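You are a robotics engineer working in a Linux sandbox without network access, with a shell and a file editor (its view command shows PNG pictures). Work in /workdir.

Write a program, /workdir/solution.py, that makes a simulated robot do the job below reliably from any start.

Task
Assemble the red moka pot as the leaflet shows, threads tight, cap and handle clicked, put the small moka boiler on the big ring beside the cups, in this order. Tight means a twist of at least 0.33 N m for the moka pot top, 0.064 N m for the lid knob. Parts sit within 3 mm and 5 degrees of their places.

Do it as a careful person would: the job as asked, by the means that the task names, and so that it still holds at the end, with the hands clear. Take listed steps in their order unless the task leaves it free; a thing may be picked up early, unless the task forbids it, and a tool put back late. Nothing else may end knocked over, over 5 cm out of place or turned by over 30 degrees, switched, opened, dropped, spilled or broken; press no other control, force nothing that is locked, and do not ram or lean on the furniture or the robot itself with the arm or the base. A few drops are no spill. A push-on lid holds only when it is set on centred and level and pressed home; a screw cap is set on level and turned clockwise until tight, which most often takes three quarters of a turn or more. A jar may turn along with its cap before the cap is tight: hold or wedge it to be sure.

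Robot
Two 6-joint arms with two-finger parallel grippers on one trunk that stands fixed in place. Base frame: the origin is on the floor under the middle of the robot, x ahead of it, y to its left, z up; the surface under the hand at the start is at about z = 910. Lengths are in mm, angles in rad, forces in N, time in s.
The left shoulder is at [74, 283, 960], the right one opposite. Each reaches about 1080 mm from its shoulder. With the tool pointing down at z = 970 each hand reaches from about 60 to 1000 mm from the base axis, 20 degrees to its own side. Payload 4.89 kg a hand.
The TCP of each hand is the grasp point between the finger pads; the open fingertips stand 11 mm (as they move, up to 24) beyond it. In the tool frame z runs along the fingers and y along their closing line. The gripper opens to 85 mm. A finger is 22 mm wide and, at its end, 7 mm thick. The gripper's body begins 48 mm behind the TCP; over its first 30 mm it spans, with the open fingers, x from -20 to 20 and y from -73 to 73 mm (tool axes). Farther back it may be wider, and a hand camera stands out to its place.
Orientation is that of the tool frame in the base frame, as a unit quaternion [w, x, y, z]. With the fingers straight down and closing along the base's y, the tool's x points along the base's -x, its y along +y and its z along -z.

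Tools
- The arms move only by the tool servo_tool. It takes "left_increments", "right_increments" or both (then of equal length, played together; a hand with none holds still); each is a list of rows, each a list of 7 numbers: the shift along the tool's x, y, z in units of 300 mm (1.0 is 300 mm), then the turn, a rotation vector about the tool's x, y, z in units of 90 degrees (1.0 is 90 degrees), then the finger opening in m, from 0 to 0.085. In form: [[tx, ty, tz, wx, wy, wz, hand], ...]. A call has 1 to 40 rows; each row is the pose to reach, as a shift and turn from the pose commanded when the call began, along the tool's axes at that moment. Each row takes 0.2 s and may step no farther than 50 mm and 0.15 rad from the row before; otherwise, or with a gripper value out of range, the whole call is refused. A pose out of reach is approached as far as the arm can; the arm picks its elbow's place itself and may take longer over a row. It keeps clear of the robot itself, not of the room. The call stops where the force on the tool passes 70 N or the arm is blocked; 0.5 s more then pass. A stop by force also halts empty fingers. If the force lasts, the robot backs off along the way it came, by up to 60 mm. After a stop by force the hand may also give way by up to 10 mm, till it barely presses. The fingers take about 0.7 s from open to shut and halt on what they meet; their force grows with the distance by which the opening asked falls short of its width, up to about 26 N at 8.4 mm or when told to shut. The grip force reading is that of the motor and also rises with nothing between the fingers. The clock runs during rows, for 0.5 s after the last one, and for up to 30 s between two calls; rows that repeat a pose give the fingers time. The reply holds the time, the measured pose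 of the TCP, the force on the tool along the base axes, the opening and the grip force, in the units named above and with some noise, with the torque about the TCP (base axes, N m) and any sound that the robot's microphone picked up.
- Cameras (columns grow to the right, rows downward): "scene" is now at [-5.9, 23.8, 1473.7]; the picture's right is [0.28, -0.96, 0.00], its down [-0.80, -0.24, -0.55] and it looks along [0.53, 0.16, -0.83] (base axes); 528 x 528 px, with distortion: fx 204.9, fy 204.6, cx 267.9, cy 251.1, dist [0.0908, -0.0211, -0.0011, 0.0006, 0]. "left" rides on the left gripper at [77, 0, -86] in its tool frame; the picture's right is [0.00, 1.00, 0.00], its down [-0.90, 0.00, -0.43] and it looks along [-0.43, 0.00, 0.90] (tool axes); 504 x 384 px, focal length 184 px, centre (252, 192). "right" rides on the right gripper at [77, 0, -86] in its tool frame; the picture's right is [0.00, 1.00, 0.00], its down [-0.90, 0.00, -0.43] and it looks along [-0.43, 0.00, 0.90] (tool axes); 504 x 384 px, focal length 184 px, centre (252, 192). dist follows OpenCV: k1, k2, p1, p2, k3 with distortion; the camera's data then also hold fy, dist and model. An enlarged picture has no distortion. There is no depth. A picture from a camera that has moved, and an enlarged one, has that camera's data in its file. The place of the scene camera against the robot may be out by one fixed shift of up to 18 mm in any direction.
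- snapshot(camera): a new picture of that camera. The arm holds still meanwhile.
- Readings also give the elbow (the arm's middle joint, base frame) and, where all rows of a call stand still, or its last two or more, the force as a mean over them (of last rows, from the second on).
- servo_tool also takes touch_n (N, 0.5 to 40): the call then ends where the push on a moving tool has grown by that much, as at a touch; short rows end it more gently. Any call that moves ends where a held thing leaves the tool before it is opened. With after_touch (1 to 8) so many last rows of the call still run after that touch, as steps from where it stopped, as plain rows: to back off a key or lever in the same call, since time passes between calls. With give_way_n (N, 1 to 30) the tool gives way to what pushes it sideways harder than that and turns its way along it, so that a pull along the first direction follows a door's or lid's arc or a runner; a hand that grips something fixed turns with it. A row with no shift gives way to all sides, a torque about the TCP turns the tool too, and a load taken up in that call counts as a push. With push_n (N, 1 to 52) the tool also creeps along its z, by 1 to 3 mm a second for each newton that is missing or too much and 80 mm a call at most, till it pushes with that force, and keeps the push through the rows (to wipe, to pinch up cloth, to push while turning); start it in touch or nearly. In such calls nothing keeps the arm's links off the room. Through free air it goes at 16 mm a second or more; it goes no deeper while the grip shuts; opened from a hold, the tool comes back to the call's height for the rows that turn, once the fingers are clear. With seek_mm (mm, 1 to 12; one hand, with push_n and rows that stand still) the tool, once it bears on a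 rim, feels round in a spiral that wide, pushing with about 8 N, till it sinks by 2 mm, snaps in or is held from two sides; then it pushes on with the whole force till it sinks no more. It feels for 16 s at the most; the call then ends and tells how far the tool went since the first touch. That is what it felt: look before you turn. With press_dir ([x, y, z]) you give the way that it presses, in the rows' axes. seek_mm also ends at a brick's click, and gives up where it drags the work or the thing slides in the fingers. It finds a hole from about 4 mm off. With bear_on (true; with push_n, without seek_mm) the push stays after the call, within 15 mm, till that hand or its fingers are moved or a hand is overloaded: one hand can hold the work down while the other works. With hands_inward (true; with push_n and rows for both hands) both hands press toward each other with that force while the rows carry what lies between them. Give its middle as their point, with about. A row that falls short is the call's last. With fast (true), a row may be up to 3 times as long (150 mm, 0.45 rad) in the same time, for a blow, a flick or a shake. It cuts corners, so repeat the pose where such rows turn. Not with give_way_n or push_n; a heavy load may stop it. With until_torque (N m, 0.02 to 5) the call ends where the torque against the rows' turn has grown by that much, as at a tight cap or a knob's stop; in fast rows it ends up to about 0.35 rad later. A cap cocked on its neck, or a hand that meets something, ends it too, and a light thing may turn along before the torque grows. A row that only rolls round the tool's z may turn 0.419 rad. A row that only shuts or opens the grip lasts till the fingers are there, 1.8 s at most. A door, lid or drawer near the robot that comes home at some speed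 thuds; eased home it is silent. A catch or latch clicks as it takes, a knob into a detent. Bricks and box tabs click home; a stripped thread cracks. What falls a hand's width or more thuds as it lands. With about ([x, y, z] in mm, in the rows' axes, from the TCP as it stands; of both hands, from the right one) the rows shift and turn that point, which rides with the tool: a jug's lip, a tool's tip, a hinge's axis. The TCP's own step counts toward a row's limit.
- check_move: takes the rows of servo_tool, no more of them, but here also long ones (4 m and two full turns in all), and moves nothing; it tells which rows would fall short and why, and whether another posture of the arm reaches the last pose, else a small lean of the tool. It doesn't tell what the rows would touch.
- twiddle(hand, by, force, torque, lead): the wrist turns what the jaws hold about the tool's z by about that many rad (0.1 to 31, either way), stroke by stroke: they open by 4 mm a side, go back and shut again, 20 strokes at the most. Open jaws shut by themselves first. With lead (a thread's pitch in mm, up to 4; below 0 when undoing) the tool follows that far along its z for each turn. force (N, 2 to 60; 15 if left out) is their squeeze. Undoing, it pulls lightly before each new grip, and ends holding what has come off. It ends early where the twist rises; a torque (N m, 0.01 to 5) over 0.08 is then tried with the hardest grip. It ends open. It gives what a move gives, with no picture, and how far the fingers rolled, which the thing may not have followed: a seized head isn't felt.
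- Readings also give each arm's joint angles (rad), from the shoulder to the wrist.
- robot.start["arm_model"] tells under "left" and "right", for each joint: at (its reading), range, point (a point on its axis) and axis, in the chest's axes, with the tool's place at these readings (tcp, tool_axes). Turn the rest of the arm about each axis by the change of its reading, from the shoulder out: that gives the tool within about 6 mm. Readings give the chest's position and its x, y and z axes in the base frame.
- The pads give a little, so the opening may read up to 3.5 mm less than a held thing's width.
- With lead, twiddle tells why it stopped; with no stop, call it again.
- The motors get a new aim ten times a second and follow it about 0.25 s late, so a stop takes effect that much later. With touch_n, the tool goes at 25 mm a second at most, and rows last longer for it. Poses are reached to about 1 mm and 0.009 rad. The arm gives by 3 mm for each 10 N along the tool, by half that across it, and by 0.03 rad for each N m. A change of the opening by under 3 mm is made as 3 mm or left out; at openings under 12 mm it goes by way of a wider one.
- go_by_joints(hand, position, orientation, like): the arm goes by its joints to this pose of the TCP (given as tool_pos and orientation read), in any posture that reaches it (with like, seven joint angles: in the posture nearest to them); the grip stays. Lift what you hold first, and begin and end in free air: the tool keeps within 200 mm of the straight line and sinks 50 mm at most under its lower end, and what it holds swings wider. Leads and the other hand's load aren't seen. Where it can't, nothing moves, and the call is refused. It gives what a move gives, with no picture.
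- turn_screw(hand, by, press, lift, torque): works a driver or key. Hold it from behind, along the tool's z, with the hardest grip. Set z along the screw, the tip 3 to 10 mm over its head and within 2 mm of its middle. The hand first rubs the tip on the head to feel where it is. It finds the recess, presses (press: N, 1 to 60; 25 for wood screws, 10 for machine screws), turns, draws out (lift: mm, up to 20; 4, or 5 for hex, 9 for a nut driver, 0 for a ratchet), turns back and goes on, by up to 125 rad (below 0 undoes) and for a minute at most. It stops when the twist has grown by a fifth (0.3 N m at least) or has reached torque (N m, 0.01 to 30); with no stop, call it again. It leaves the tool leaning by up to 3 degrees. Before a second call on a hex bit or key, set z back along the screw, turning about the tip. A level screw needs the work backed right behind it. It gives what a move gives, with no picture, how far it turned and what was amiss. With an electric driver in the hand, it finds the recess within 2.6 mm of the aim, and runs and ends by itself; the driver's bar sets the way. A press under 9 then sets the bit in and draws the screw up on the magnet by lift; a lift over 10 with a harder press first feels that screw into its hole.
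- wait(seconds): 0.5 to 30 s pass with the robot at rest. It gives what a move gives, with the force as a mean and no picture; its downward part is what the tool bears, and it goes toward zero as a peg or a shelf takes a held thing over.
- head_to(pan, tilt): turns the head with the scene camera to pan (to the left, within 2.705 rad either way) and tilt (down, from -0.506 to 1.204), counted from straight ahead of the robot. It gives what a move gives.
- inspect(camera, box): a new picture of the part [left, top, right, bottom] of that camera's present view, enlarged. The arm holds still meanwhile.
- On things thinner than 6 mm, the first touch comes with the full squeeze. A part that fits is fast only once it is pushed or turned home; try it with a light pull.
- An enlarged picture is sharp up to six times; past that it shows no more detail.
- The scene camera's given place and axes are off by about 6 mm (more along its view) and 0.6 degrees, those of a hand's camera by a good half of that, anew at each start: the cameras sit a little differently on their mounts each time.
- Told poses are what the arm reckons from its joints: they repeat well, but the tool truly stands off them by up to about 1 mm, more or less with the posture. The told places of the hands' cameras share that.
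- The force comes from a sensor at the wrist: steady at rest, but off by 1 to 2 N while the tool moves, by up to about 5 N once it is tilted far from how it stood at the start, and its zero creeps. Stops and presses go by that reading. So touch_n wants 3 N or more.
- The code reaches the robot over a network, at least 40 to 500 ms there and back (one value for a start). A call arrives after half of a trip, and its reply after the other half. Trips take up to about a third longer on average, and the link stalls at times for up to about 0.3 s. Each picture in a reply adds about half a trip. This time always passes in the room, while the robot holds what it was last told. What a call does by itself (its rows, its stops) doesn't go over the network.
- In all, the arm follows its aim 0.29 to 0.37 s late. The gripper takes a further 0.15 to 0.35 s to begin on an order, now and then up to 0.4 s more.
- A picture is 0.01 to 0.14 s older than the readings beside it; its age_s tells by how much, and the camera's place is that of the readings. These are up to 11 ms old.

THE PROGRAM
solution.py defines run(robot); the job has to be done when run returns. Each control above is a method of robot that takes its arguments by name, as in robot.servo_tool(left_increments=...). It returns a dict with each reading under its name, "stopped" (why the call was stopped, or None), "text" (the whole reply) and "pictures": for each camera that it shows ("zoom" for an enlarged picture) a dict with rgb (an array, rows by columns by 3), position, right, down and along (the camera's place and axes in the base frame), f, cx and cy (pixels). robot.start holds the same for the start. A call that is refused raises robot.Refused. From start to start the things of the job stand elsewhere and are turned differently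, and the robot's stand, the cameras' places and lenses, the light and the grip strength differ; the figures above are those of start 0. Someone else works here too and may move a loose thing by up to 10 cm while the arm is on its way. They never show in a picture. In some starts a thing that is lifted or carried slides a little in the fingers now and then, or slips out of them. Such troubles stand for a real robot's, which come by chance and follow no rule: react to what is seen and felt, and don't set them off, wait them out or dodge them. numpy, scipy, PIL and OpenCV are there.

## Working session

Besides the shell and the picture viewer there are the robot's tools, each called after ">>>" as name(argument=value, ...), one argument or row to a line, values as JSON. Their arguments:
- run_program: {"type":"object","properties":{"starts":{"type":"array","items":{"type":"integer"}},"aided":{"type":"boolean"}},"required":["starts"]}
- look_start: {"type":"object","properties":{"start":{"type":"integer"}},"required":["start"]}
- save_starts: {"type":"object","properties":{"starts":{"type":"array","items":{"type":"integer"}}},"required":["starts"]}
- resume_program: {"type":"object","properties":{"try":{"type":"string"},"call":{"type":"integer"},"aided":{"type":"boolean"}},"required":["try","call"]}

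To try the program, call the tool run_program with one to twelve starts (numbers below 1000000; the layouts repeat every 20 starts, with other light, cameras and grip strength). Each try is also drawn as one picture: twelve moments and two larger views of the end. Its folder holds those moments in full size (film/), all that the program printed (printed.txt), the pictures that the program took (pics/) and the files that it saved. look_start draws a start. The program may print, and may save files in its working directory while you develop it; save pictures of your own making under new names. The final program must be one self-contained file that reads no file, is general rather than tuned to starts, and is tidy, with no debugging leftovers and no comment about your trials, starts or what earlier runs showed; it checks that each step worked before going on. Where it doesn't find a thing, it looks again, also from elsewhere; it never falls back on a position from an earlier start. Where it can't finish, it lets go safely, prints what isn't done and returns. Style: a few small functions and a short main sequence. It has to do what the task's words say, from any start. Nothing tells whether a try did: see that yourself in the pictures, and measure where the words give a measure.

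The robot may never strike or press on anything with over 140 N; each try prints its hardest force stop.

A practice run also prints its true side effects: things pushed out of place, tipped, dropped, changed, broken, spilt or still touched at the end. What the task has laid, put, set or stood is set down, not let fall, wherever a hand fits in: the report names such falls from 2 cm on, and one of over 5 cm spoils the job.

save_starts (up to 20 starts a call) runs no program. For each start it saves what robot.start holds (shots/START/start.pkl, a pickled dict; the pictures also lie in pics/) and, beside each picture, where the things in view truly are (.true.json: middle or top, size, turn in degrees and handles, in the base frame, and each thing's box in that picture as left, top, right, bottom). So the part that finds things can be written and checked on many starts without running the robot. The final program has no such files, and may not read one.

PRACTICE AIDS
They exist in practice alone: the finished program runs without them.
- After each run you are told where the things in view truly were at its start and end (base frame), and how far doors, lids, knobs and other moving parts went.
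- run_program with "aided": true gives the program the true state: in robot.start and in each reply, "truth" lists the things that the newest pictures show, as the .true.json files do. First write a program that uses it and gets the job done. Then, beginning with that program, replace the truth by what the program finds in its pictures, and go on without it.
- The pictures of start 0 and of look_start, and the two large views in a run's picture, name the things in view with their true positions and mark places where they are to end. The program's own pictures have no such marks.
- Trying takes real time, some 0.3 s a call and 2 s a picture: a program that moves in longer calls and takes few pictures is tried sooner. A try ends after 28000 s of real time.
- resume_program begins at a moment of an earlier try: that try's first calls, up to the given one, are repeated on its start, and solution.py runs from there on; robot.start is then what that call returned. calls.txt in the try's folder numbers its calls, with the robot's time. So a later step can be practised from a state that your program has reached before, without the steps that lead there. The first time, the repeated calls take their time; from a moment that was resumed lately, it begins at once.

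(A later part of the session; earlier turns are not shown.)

View /tmp/c.png

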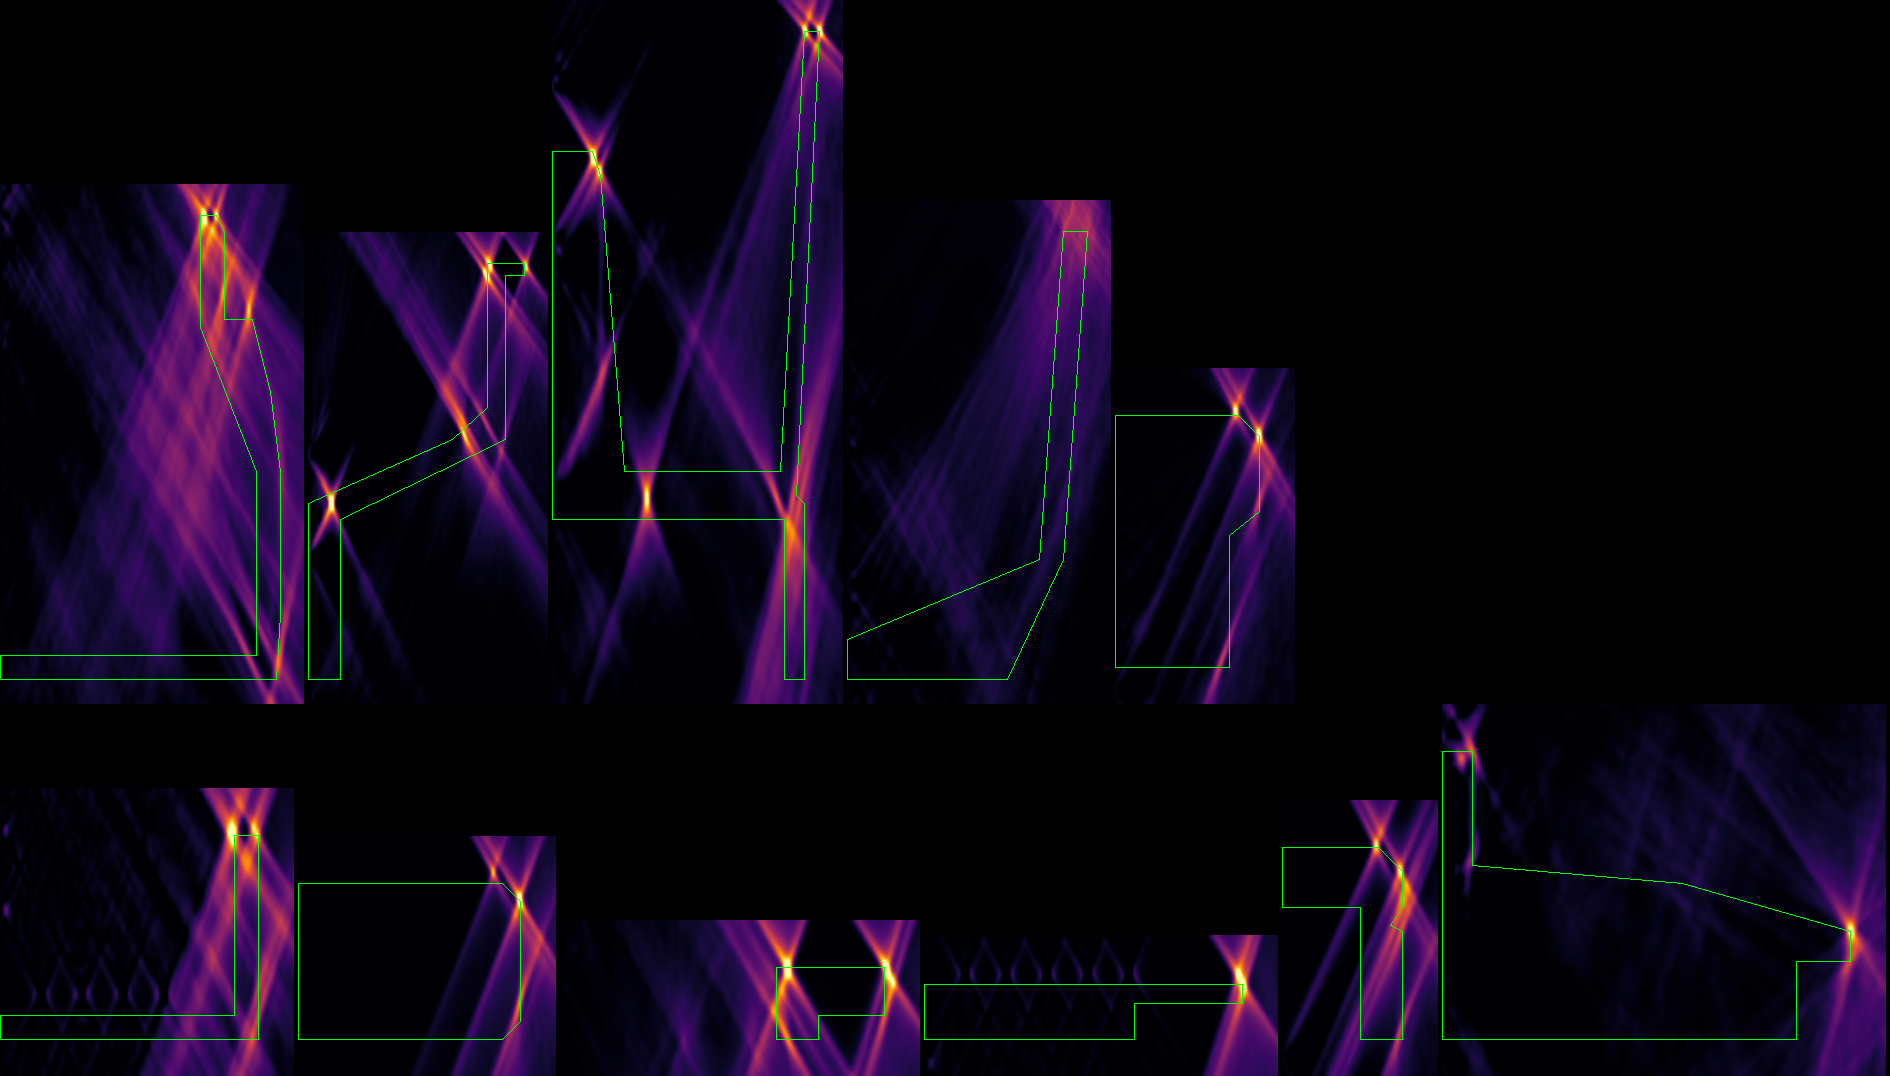

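```bash
cd /workdir; ls; ls fin; cat fin/a_geometry.py fin/b_shapes.py
```

```text
cal.pkl
cal1.py
cal2.py
cal3.py
col1.py
det1.py
det2.py
dev_collect.py
dev_common.py
devlib.py
ds.py
fin
fit1.py
fit2.py
fl1.py
mk.sh
mk2.sh
mont.py
off.py
ortho.py
pics
prof.py
prof2.py
runs
rz.py
shots
solution.py
src
start0
truths.py
a_geometry.py
b_shapes.py
c_vision.py
d_parts.py
e_scene.py
f_arm.py
"""Assembles the red moka pot and stands it on the big hob ring beside the cups.

Things are found by fitting their edges to pictures from the hand cameras. Lengths are in mm,
angles in rad, forces in N and torques in N m.
"""
import itertools
import math
from dataclasses import dataclass

import cv2
import numpy as np
from scipy.optimize import least_squares
from scipy.spatial import ConvexHull
from scipy.spatial.transform import Rotation

COUNTER = 910.0
BOARD = COUNTER + 8
X, Y, Z = np.eye(3)
DOWN = np.diag([-1.0, 1.0, -1.0])


class Trouble(Exception):
    """A step did not go as it should."""


# ---------------------------------------------------------------- geometry

def length(v):
    return float(np.linalg.norm(v))


def unit(v):
    return np.asarray(v, float) / max(length(v), 1e-12)


def turn(vector):
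    return Rotation.from_rotvec(vector).as_matrix()


def turn_vector(R):
    return Rotation.from_matrix(R).as_rotvec()


def swing(a, b):
    """The shortest turn that takes direction a to direction b."""
    normal = np.cross(a, b)
    return turn(unit(normal) * math.atan2(length(normal), np.dot(a, b)))


def pointing(direction=-Z, yaw=0.0):
    """Tool orientation with the fingers along direction; at yaw 0 the camera is on the robot's side."""
    return swing(-Z, direction) @ turn(Z * yaw) @ DOWN


def circle(count):
    """Unit vectors evenly round the z axis."""
    angles = (np.arange(count) + 0.5) * math.tau / count
    return np.c_[np.cos(angles), np.sin(angles), np.zeros(count)]


class Pose:
    """A place and an orientation; calling it maps points out of its frame."""

    def __init__(self, p=(0, 0, 0), R=np.eye(3)):
        self.p, self.R = np.array(p, float), R
        self.axis = R[:, 2]
        self.tilt = math.acos(min(1, max(-1, R[2, 2])))

    def __call__(self, points):
        return self.p + np.asarray(points, float) @ self.R.T

    def __matmul__(self, other):
        return Pose(self(other.p), self.R @ other.R)

    def __add__(self, shift):
        return Pose(self.p + shift, self.R)

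    def inverse(self):
        return Pose(-self.R.T @ self.p, self.R.T)

    def upright(self):
        return Pose(self.p, swing(self.axis, Z) @ self.R)

    def back(self, distance):
        return self + self.axis * -distance


# ---------------------------------------------------------------- shapes

def segment(a, b, weight, step):
    """Points, tangents and weights along a straight edge."""
    size = length(b - a)
    count = max(1, round(size / step))
    points = a + (np.arange(count)[:, None] + 0.5) / count * (b - a)
    return points, np.tile((b - a) / size, (count, 1)), np.full(count, weight * size / count)


class Turned:
    """Solid of revolution; its section lists (radius, height, how well an edge shows there)."""

    def __init__(self, *section):
        self.section = np.array(section, float)
        self.corners = np.concatenate([r * circle(16) + z * Z for r, z, _ in section])
        radius, height = self.section[:, :2].max(0)
        mask = np.zeros((int(height * 4) + 4, int(radius * 4) + 4), np.uint8)
        cv2.fillPoly(mask, [np.round((self.section[:, :2] * 4 + [0, 1]) * 16).astype(np.int32)], 1, shift=4)
        self.mask = cv2.erode(mask, np.ones((3, 3), np.uint8)).astype(bool)

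    def inside(self, Q):
        rows, columns = self.mask.shape
        return self.mask[np.clip((Q[..., 2] * 4 + 1.5).astype(int), 0, rows - 1),
                         np.minimum((np.hypot(Q[..., 0], Q[..., 1]) * 4 + 0.5).astype(int), columns - 1)]

    def edges(self, eye, step):
        for r, z, weight in self.section[self.section[:, 2] > 0]:
            ring = circle(max(12, round(math.tau * r / step)))
            yield r * ring + z * Z, np.cross(Z, ring), np.full(len(ring), weight * math.tau * r / len(ring))
        for (r0, z0, _), (r1, z1, _) in zip(self.section, self.section[1:]):
            if z1 > z0 + 3:
                cosine = (r0 + (r1 - r0) / (z1 - z0) * (eye[2] - z0)) / max(length(eye[:2]), 1e-6)
                for side in (1, -1) if abs(cosine) < 0.95 else ():
                    angle = math.atan2(eye[1], eye[0]) + side * math.acos(cosine)
                    out = np.array([math.cos(angle), math.sin(angle), 0])
                    yield segment(r0 * out + z0 * Z, r1 * out + z1 * Z, 1, step)


class Block:
    """Convex prism: a profile in (x, z) drawn out to +-half along y; crease weighs its inner edges."""

    def __init__(self, profile, half, crease=0.5, bevel=0.0, weight=1.0):
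        outer = np.array(profile, float)
        inner = outer - bevel * np.sign(outer - outer.mean(0))
        hull = ConvexHull([(x, side * y, z) for points, y in ((outer, half - bevel), (inner, half))
                           for x, z in points for side in (-1, 1)])
        self.corners, self.planes = hull.points, hull.equations
        self.faces = np.unique(self.planes.round(4), axis=0)
        self.weights = (0, weight, weight * crease)
        self.lines = [(i, j, *hull.points[np.delete(hull.simplices[i], k)])
                      for i, others in enumerate(hull.neighbors) for k, j in enumerate(others)
                      if i < j and self.planes[i, :3] @ self.planes[j, :3] < 0.999]

    def inside(self, Q):
        return (Q @ self.faces[:, :3].T + self.faces[:, 3]).max(-1) < -0.15

    def edges(self, eye, step):
        front = (self.planes[:, :3] @ eye + self.planes[:, 3] > 0).astype(int)
        for i, j, a, b in self.lines:
            if self.weights[front[i] + front[j]]:
                yield segment(a, b, self.weights[front[i] + front[j]], step)


def box(x0, x1, z0, z1, half, **look):
    return Block([(x0, z0), (x1, z0), (x1, z1), (x0, z1)], half, **look)


class Wire:
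    """Straight edges that hide nothing."""

    def __init__(self, *corners):
        self.corners = np.array(corners, float)

    def inside(self, Q):
        return np.zeros(Q.shape[:-1], bool)

    def edges(self, eye, step):
        return (segment(a, b, 1, step) for a, b in zip(self.corners, self.corners[1:]))


class Shape:
    """Solids, each with its pose in one frame; hiders cover edges but show none of their own."""

    def __init__(self, *solids, hiders=()):
        self.solids = [s if isinstance(s, tuple) else (s, Pose()) for s in solids]
        self.hiders = self.solids + list(hiders)
        self.corners = np.concatenate([at(solid.corners) for solid, at in self.solids])
        low, high = self.corners.min(0), self.corners.max(0)
        self.size, self.height = (high - low).max(), high[2]
        self.middle = np.r_[self.solids[0][1](self.solids[0][0].corners).mean(0)[:2], (low[2] + high[2]) / 2]
        self.extent = max(length(at(solid.corners).max(0) - low) for solid, at in self.hiders)

    def placed(self, pose):
        return [(solid, pose @ at) for solid, at in self.solids]

    def outline(self, eye, count):
        """Points, tangents and weights of the edges that an eye sees."""
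        P, T, W = map(np.concatenate, zip(*(
            (at(points), tangents @ at.R.T, weights) for solid, at in self.solids
            for points, tangents, weights in solid.edges(at.inverse()(eye), 3 * self.size / count))))
        rays = (eye - P) / np.linalg.norm(eye - P, axis=1, keepdims=True)
        Q = P[:, None] + rays[:, None] * np.arange(1, min(self.extent, 110), 1.2)[:, None]
        seen = ~np.any([solid.inside(at.inverse()(Q)).any(1) for solid, at in self.hiders], 0)
        return P[seen], T[seen], W[seen]
```

```bash
cd /workdir; cat fin/c_vision.py fin/d_parts.py
```

```text
# ---------------------------------------------------------------- pictures

def finger_reach(opening):
    """How far the fingertips stand beyond the TCP."""
    return math.sqrt(57.1 ** 2 - ((opening - 13) / 2) ** 2) - 33.4


def smooth(image, sigma):
    return cv2.GaussianBlur(image, (0, 0), sigma)


def pick_pixels(image, uv):
    return cv2.remap(image, uv.astype(np.float32), None, cv2.INTER_LINEAR)


def edge_image(rgb):
    """Thin edges, each pixel holding their strength and doubled direction as a 2-vector."""
    image = smooth(np.log(rgb.astype(np.float32) + 30), 0.9)
    tensor = (((cv2.Sobel(image, -1, 1, 0) + 1j * cv2.Sobel(image, -1, 0, 1)) / 8) ** 2).mean(-1)
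    slope, angle = np.sqrt(abs(tensor)), np.angle(tensor) / 2
    v, u = np.indices(slope.shape, np.float32)
    du, dv = np.cos(angle), np.sin(angle)
    before, after = (cv2.remap(slope, u + k * du, v + k * dv, cv2.INTER_LINEAR) for k in (-1, 1))
    noise = np.percentile(slope, 30)
    weight = np.clip((slope - 2.5 * noise) / (slope + 2 * noise + 0.008), 0, 1) / np.maximum(abs(du), abs(dv))
    on = (weight > 0) & (slope >= before) & (slope > after)
    peak = 0.5 * (before - after) / np.minimum(before - 2 * slope + after, -1e-9)
    u, v, value = (u + peak * du)[on], (v + peak * dv)[on], (weight * np.exp(2j * angle))[on]
    edges = np.zeros(slope.shape, np.complex64)
    for x, y in itertools.product((np.floor(u), np.floor(u) + 1), (np.floor(v), np.floor(v) + 1)):
        at = np.clip(y, 0, len(edges) - 1).astype(int), np.clip(x, 0, edges.shape[1] - 1).astype(int)
        np.add.at(edges, at, value * (1 - abs(u - x)) * (1 - abs(v - y)))
    edges[:2] = edges[-2:] = edges[:, :2] = edges[:, -2:] = 0
    return np.dstack([edges.real, edges.imag])


class View:
    """A picture with its camera. mount corrects the told camera pose; white is the counter's log colour."""

    def __init__(self, picture, mount, white=0.0, hand=None):
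        axes = np.c_[picture["right"], picture["down"], picture["along"]]
        self.eye, self.axes = picture["position"] + axes @ mount[:3], axes @ turn(mount[3:6])
        self.f, self.centre = picture["f"], np.array([picture["cx"], picture["cy"]]) - 0.5
        self.rgb, self.white, self.hand, self.maps = picture["rgb"], white, hand, {}

    def project(self, P):
        d = (P - self.eye) @ self.axes
        return d[..., :2] / np.maximum(d[..., 2:], 1) * self.f + self.centre

    def on_plane(self, uv, z):
        d = np.concatenate([(uv - self.centre) / self.f, np.ones_like(uv[..., :1])], -1) @ self.axes.T
        return self.eye + d * (z - self.eye[2]) / d[..., 2:]

    def sees(self, P, margin=2):
        uv = self.project(P)
        return ((uv >= margin) & (uv <= np.array(self.rgb.shape[1::-1]) - 1 - margin)).all(-1)

    def scale(self, P):
        """Pixels to the mm at P."""
        return self.f / max((P - self.eye) @ self.axes[:, 2], 1)

    def colours(self, P):
        """Brightness, redness and yellowness at a grid of points, against the counter's."""
        if "colours" not in self.maps:
            r, g, b = (np.log(smooth(self.rgb, 1.5) + 5.0) - self.white).transpose(2, 0, 1)
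            self.maps["colours"] = np.dstack([(r + g + b) / 3, r - g, g - b]).astype(np.float32)
        return pick_pixels(self.maps["colours"], self.project(P))

    def edges(self, blur):
        """The edge image, spread by about blur pixels, and the spread taken."""
        if "edges" not in self.maps:
            self.maps["edges"] = edge_image(self.rgb)
        blur = round(1.4 ** round(math.log(max(blur, 0.75), 1.4)), 2)
        if blur not in self.maps:
            edges = smooth(self.maps["edges"], blur) * np.float32(math.hypot(blur, 0.4) * 2.5)
            self.maps[blur] = edges / np.maximum(1, np.linalg.norm(edges, axis=-1, keepdims=True))
        return self.maps[blur], blur

    def behind_fingers(self, P):
        hidden = np.zeros(len(P), bool)
        if self.hand:
            tool, opening = self.hand
            eye, rays = tool.inverse()(self.eye), (P - self.eye) @ tool.R
            for side in (-1, 1):
                corners = np.array([[-12, side * (opening / 2 - 0.3), -70],
                                    [12, side * (opening / 2 + 16), finger_reach(opening) + 1]])
                t = np.sort((corners[:, None] - eye) / rays, 0)
                hidden |= t[0].max(1) < np.minimum(t[1].min(1), 1)
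        return hidden


class Outline:
    """The edges that views should show of a shape, for rating poses near one pose.

    The columns of basis are the shifts and turns that a row of amounts is counted in.
    """

    def __init__(self, shape, views, pose, basis=np.eye(6)[:, :3], count=48):
        self.pivot, self.basis = pose(shape.middle + Z * shape.height / 5), basis
        self.seen, self.total = [], 1e-6
        for view in views:
            P, T, W = shape.outline(pose.inverse()(view.eye), count)
            P, T = pose(P), T @ pose.R.T
            shown = view.sees(P) & ~view.behind_fingers(P)
            if shown.sum() >= 3:
                self.add(view, P[shown], T[shown], W[shown])

    def add(self, view, P, T, W):
        uv = view.project(P)
        tangents = view.project(P + T) - uv
        sizes = np.linalg.norm(tangents, axis=1) + 1e-9
        normals = tangents[:, ::-1] * [1, -1] / sizes[:, None]
        W = W * np.minimum(1, sizes / view.scale(self.pivot))
        wanted = np.c_[normals[:, 0] ** 2 - normals[:, 1] ** 2, 2 * normals.prod(1)] * W[:, None]
        nudged = P + 1e-3 * (self.basis.T[:, None, :3] + np.cross(self.basis.T[:, None, 3:], P - self.pivot))
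        slopes = ((view.project(nudged) - uv) * normals).sum(-1).T * 1e3
        self.seen.append((view, P - self.pivot, normals, wanted, slopes))
        self.total += W.sum()

    def moves(self, amounts):
        steps = amounts @ self.basis.T
        return self.pivot + steps[:, :3], turn(steps[:, 3:])

    def matches(self, amounts, blur, offsets=(0,)):
        """For each view: how well its edges match at the outline's points and beside them."""
        pivots, turns = self.moves(amounts)
        for view, P, normals, wanted, slopes in self.seen:
            edges, pixels = view.edges(blur * view.scale(self.pivot))
            uv = view.project(P @ turns.transpose(0, 2, 1) + pivots[:, None])
            yield [(pick_pixels(edges, uv + k * pixels * normals) * wanted).sum(-1) / self.total
                   for k in offsets], slopes / pixels

    def score(self, amounts, blur):
        return sum((here.sum(1) for (here,), _ in self.matches(amounts, blur)), np.zeros(len(amounts)))

    def climb(self, amounts, blur, prior):
        """One Gauss-Newton step toward a better score, drawn weakly toward prior."""
        stiffness = np.tile(0.02 * np.eye(len(prior)), (len(amounts), 1, 1))
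        pull = 0.004 * (prior - amounts)
        for sides, slopes in self.matches(amounts, blur, (-1, 0, 1)):
            before, here, after = np.maximum(sides, 0)
            stiffness += ((before + here + after)[..., None] * slopes).transpose(0, 2, 1) @ slopes
            pull += 2 * (after - before) @ slopes
        return amounts + np.linalg.solve(stiffness, pull[..., None])[..., 0]


def fit(shape, views, pose, spread, axes=None, blur=1.5, fine=0.15, starts=32):
    """The pose near the given one at which the shape's edges best match the views, and its score (0 to 1).

    spread: how far off the pose may be, as three shifts and three turns along axes (its own if left out).
    """
    spread = np.array(spread, float)
    free = spread > 0
    basis = (np.kron(np.eye(2), pose.R if axes is None else axes) * spread)[:, free]
    nearby = np.minimum(1, np.array([1, 1, 1.5, 0.04, 0.04, 0.04])[free] / spread[free])
    random, prior = np.random.default_rng(0), np.zeros(free.sum())
    for count, scatter, coarse, steps in ((30 * starts, 1, 0.6, 12), (starts, nearby, 0.25, 10), (1, 0, 0, 4)):
        outline = Outline(shape, views, pose, basis)

        def best(amounts, blur, count):
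            merit = outline.score(amounts, blur) - 0.002 * ((amounts - prior) ** 2).sum(1)
            return amounts[np.argsort(-merit)[:count]]

        amounts = best(random.normal(size=(count, len(prior))) * scatter, blur, starts)
        amounts[-1] = 0
        for width in np.geomspace(max(fine, blur * coarse), fine, steps):
            amounts = outline.climb(amounts, width, prior)
        amounts = best(amounts, fine, 1)
        (pivot,), (R,) = outline.moves(amounts)
        pose, prior = Pose(pivot, R) @ (pose + -outline.pivot), prior - amounts[0]
    return pose, float(outline.score(amounts, fine)[0])


def nearest_views(views, point, count=5):
    return sorted((v for v in views if v.sees(point, 15)), key=lambda v: length(v.eye - point) / v.f)[:count]


def search(shape, views, area, rests, levels, plausible=None, tile=64, blur=2.2):
    """Likely poses, best first, of a shape lying in one of the rests on one of the levels within area."""
    cell = np.mgrid[:tile:4, :tile:4].reshape(2, -1).T + 2 - tile / 2
    shifts = np.concatenate([np.c_[cell, np.full(len(cell), z - levels[0])] for z in levels])
    found = []
    for x, y in itertools.product(*(np.arange(low + tile / 2, high + tile / 2, tile) for low, high in area)):
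        for R in rests:
            pose = Pose([x, y, levels[0] - (shape.corners @ R[2]).min()], R)
            near = nearest_views(views, pose(shape.middle), 4)
            tried = shifts[plausible(near, pose, shifts)] if plausible and near else shifts
            if len(near) >= 2 and len(tried):
                scores = Outline(shape, near, pose, count=24).score(tried, blur)
                found.append((scores.max(), pose + tried[scores.argmax()]))
    poses = []
    for _, pose in sorted(found, key=lambda entry: -entry[0]):
        if sum(length(pose(shape.middle) - other(shape.middle)) < 15 for other in poses) < min(len(rests), 3):
            poses.append(pose)
            yield pose


# ---------------------------------------------------------------- camera calibration

def plane_grid(origin, size, z, step=1):
    return np.dstack([*(np.indices(size) * step + np.reshape(origin, (2, 1, 1))), np.full(size, z)])


def counter_colour(pictures):
    """Log colour of the stone: the brighter, least red part of what the pictures show."""
    pixels = np.log(np.concatenate([smooth(p["rgb"], 2)[::6, ::6].reshape(-1, 3) for p in pictures]) + 5.0)
    pixels = pixels[pixels.mean(1) > np.percentile(pixels.mean(1), 40)]
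    redness = pixels[:, 0] - pixels[:, 1]
    return np.median(pixels[redness <= np.median(redness)], 0)


def speckles(view, grid):
    """The counter's pattern as seen from above, and where it is bare stone."""
    rgb = cv2.remap(view.rgb, view.project(grid).astype(np.float32), None, cv2.INTER_CUBIC).astype(np.float32)
    grey, soft, seen = np.log(rgb.mean(-1) + 20), smooth(rgb, 3) + 10, view.sees(grid)
    tint = np.log(soft[..., 0] / soft[..., 2])
    stone = cv2.erode((abs(tint - np.percentile(tint[seen], 35)) < 0.15).astype(np.uint8), np.ones((19, 19)))
    inside = cv2.erode(seen.astype(np.uint8), np.ones((47, 47)), borderValue=0)
    return smooth(grey, 0.9) - smooth(grey, 6), stone & inside


def match_speckles(first, second, mask):
    """Pairs of grid places at which two such patterns show the same speckle."""
    corners, pairs = cv2.goodFeaturesToTrack(first, 150, 0.01, 14, mask=mask, blockSize=11), []
    for u, v in [] if corners is None else corners[:, 0].astype(int):
        match = cv2.matchTemplate(second[v - 22:v + 23, u - 22:u + 23], first[v - 9:v + 10, u - 9:u + 10],
                                  cv2.TM_CCOEFF_NORMED)
        j, i = np.unravel_index(match.argmax(), match.shape)
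        if match[j, i] > 0.88 and 0 < min(i, j) and max(i, j) < 26:
            dj, di = (0.5 * (a - c) / (a - 2 * b + c) for a, b, c in (match[j - 1:j + 2, i], match[j, i - 1:i + 2]))
            pairs.append([v, u, v + j - 13 + dj, u + i - 13 + di])
    return np.reshape(pairs, (-1, 2, 2))


def calibrate(pictures):
    """The error of a hand camera's mount that makes its pictures of the counter agree."""
    x, sigma = np.zeros(7), np.array([3, 3, 3, 0.006, 0.006, 0.006, 1])
    eyes = np.array([picture["position"][:2] for picture in pictures])
    origin, size = eyes.min(0) - 250, tuple((np.ptp(eyes, axis=0) + 500).astype(int))

    def misfit(x, scale):
        views, z = [View(picture, x) for picture in pictures], COUNTER + x[6]
        gaps = np.concatenate([(views[i].on_plane(a, z) - views[j].on_plane(b, z))[:, :2].ravel()
                               for i, j, a, b in pairs]) / scale
        return np.r_[np.sign(gaps) * np.sqrt(np.log1p(gaps ** 2)), x / sigma]

    for scales in ((3, 1), (1, 0.4)):
        views, z, pairs = [View(picture, x) for picture in pictures], COUNTER + x[6], []
        flat = [speckles(view, plane_grid(origin, size, z)) for view in views]
        for i, j in itertools.combinations(range(len(views)), 2):
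            places = match_speckles(flat[i][0], flat[j][0], flat[i][1] & flat[j][1]) + origin
            places = np.dstack([places, np.full((len(places), 2), z)])
            pairs.append((i, j, views[i].project(places[:, 0]), views[j].project(places[:, 1])))
        for scale in scales:
            x = least_squares(misfit, x, x_scale=sigma, args=(scale,)).x
    return x[:6]


# ---------------------------------------------------------------- the parts

def around(height, aside=0.0, angles=np.arange(24) * math.tau / 24):
    """Holds from above on a round part: poses of the point between the fingertips."""
    return [Pose(R=turn(Z * angle)) @ Pose([0, aside, height], DOWN) for angle in angles]


def across(height, play=(0, -0.25, 0.25, -0.5, 0.5)):
    """Holds from above that leave the pot's handle and spout free."""
    return around(height, angles=[side + angle for side in (0, math.pi) for angle in play])


@dataclass
class Part:
    name: str
    shape: Shape
    colour: tuple       # a point on it, and the least and most of View.colours there
    holds: list
    width: float        # between the fingers
    seat: Pose          # in the finished pot, from the boiler's foot
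    entered: float      # its foot sinks below this height only if it goes in
    lean: float = 0.35  # most lean of the hand with which it can still be put in
    squeeze: float = 10
    loose: float = 0    # how much higher it sits before it is screwed or pressed home
    tumbles: tuple = (math.pi / 2, math.pi)  # tilts at which it can also come to rest
    keyed: bool = False  # whether its turn about its own axis shows


STEEL = (-2, -0.08, -0.2), (0.6, 0.1, 0.1)
BLACK = (-3, -0.08, -0.3), (-0.2, 0.08, 0.02)
TOP_BODY = Turned((29, 0, 0), (31.5, 0, 0.5), (31.5, 22, 0), (30.5, 23, 1), (33.4, 81, 1), (31.6, 81, 1),
                  (28.5, 26, 0), (9, 26, 0), (6, 63, 0), (5.1, 66, 2), (0, 66, 0), (0, 20, 0), (29, 20, 0))
TOP_POST = box(31, 46.4, 53.5, 59.3, 6.4), box(38, 43, 59.3, 72.5, 2.5, weight=2)

BOILER = Part(
    "boiler",
    Shape(Turned((0, 0, 0), (34.5, 0, 0.5), (35, 8, 0), (35, 26, 0), (33.8, 36, 0), (31.6, 45, 0.7), (28, 45, 0),
                 (28, 56, 0), (27, 58, 1), (25, 58, 1), (25, 44, 0), (32, 26, 0), (32, 3, 0), (0, 3, 0))),
    ((0, 0, 45), (-2, -0.08, -0.15), (-0.1, 0.1, 0.12)), around(48), 56, Pose(), 0)
FUNNEL = Part(
    "funnel",
    Shape(Turned((0, 0, 0), (4, 0, 1), (4, 20, 0), (24.7, 30, 1), (24.7, 50.5, 0), (27, 50.5, 0), (27, 52, 1),
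                 (22.4, 52, 1), (22.4, 34, 0), (18, 30, 0), (0, 22, 0))),
    ((0, 0, 42), *STEEL), around(48.5), 54, Pose(Z * 8), 22, lean=0.65, tumbles=(0.97, 1.47, math.pi))
SIEVE = Part(
    "sieve",
    Shape(Turned((0, 0, 0), (21.5, 0, 0.5), (21.5, 17, 1), (19.5, 17, 1), (19.5, 2, 0.5), (0, 2, 0))),
    ((0, 0, 10), *STEEL), around(12), 43, Pose(Z * 40), 55)
PAD = Part(
    "coffee pad",
    Shape(Turned((0, 0, 0), (17, 0, 0), (18.5, 1.5, 1), (18.5, 11.5, 1), (17, 13, 0.5), (0, 13, 0))),
    ((0, 0, 9), (-1.1, 0.2, 0.05), (-0.1, 0.4, 0.25)), around(8), 37, Pose(Z * 43), 56, squeeze=2,
    tumbles=(math.pi / 2,))
GASKET = Part(
    "gasket",
    Shape(Turned((18, 0, 0.5), (21.5, 0, 0), (21.5, 2, 0), (27, 2, 0.7), (27, 6, 1), (18, 6, 1))),
    ((22.5, 0, 5), (0, -0.08, -0.15), (0.8, 0.08, 0.04)), around(2.5, aside=20.6), 12.5, Pose(Z * 57.5), 62,
    lean=0.2, tumbles=(math.pi,))
FILTER = Part(
    "filter disc",
    Shape(Turned((0, 0, 0), (17.5, 0, 1), (17.5, 3, 0), (26.5, 3, 0.5), (26.5, 4.6, 1), (0, 4.6, 0))),
    ((0, 0, 4), *STEEL), around(1.6), 53, Pose(Z * 60.5), 66, lean=0.2, tumbles=(math.pi,))
TOP = Part(
    "top", Shape(TOP_BODY, *TOP_POST),
    ((0, 0, 55), (-3, 0.2, -0.2), (0.5, 2, 0.3)), across(59), 66.8, Pose(Z * 47), 58, squeeze=16, loose=5,
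    keyed=True)
CAP = Part(
    "cap",
    Shape(Turned((6.5, 0, 1), (10, 0, 1), (10, 9, 0.5), (9, 9.5, 0), (10, 11, 0), (10, 14, 1), (8, 16, 1),
                 (0, 16, 0), (0, 11, 0), (6.5, 11, 0))),
    ((0, 0, 9), (-1.5, -0.1, 0.25), (0.8, 0.25, 1.2)), around(9), 20, Pose(Z * 102), 110.5, lean=0.2, loose=2)
HANDLE = Part(
    "handle",
    Shape(box(-5.9, 9.1, 0, 15.5, 8, crease=0.3, weight=2),
          box(-3.1, 3.1, 15.5, 15.6, 3.1, crease=0), box(-3.1, 3.1, -0.1, 0, 3.1, crease=0),
          Block([(10, 15), (10, 4), (14, 1.7), (25, 1.7), (25, 13.5)], 7.8, 0, 1.2),
          Block([(15, 13.9), (15, -42), (26.6, -43.5), (27.2, -41), (28.8, 9), (26, 13.3)], 7.8, 0, 1.2)),
    ((21, 0, -10), *BLACK),
    [Pose([21.3, 5.5 * side, -30], np.c_[-Z, -side * X, side * Y]) for side in (1, -1)],
    13.5, Pose([40.5, 0, 106.3]), 113, lean=0, loose=1.7, keyed=True)
LID = Part(
    "lid",
    Shape(Turned((0, 0, 0), (29.5, 0, 0.5), (29.5, 6.5, 0), (34, 6.5, 0.7), (34, 9, 1), (20, 13, 0),
                 (2.5, 14.5, 0), (2.5, 24, 2), (0, 24, 0))),
    ((10, 0, 13), *STEEL), around(3), 68, Pose(Z * 121.5), 125.5, lean=0.55, tumbles=(2.7,))
KNOB = Part(
    "knob",
    Shape(Turned((0, 0, 0), (9.5, 0, 1), (9.5, 11, 0), (12, 13, 1), (12, 19.3, 1), (10.3, 21, 1), (0, 21, 0))),
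    ((0, 0, 14), *BLACK), around(12), 24, Pose(Z * 136), 142.5, lean=0.55, loose=3, tumbles=(1.38, math.pi))
PARTS = BOILER, FUNNEL, SIEVE, PAD, GASKET, FILTER, TOP, CAP, HANDLE, LID, KNOB

CUP = Shape(Turned((0, 0, 0), (20, 0, 0.5), (27, 15, 0), (30, 56, 1), (27, 56, 1), (24, 15, 0), (0, 5, 0)))
RING = Shape(Turned((94, 0, 1), (96, 0, 1)))
LEAFLET_EDGES = Shape(Wire((0, -120, 0), (0, 0, 0), (153, 0, 265)))
LEAFLET = Shape(*[(box(19 * k - 5, 160, 0, 33.2 * (k + 1), 210), Pose(-210 * Y)) for k in range(8)])
```

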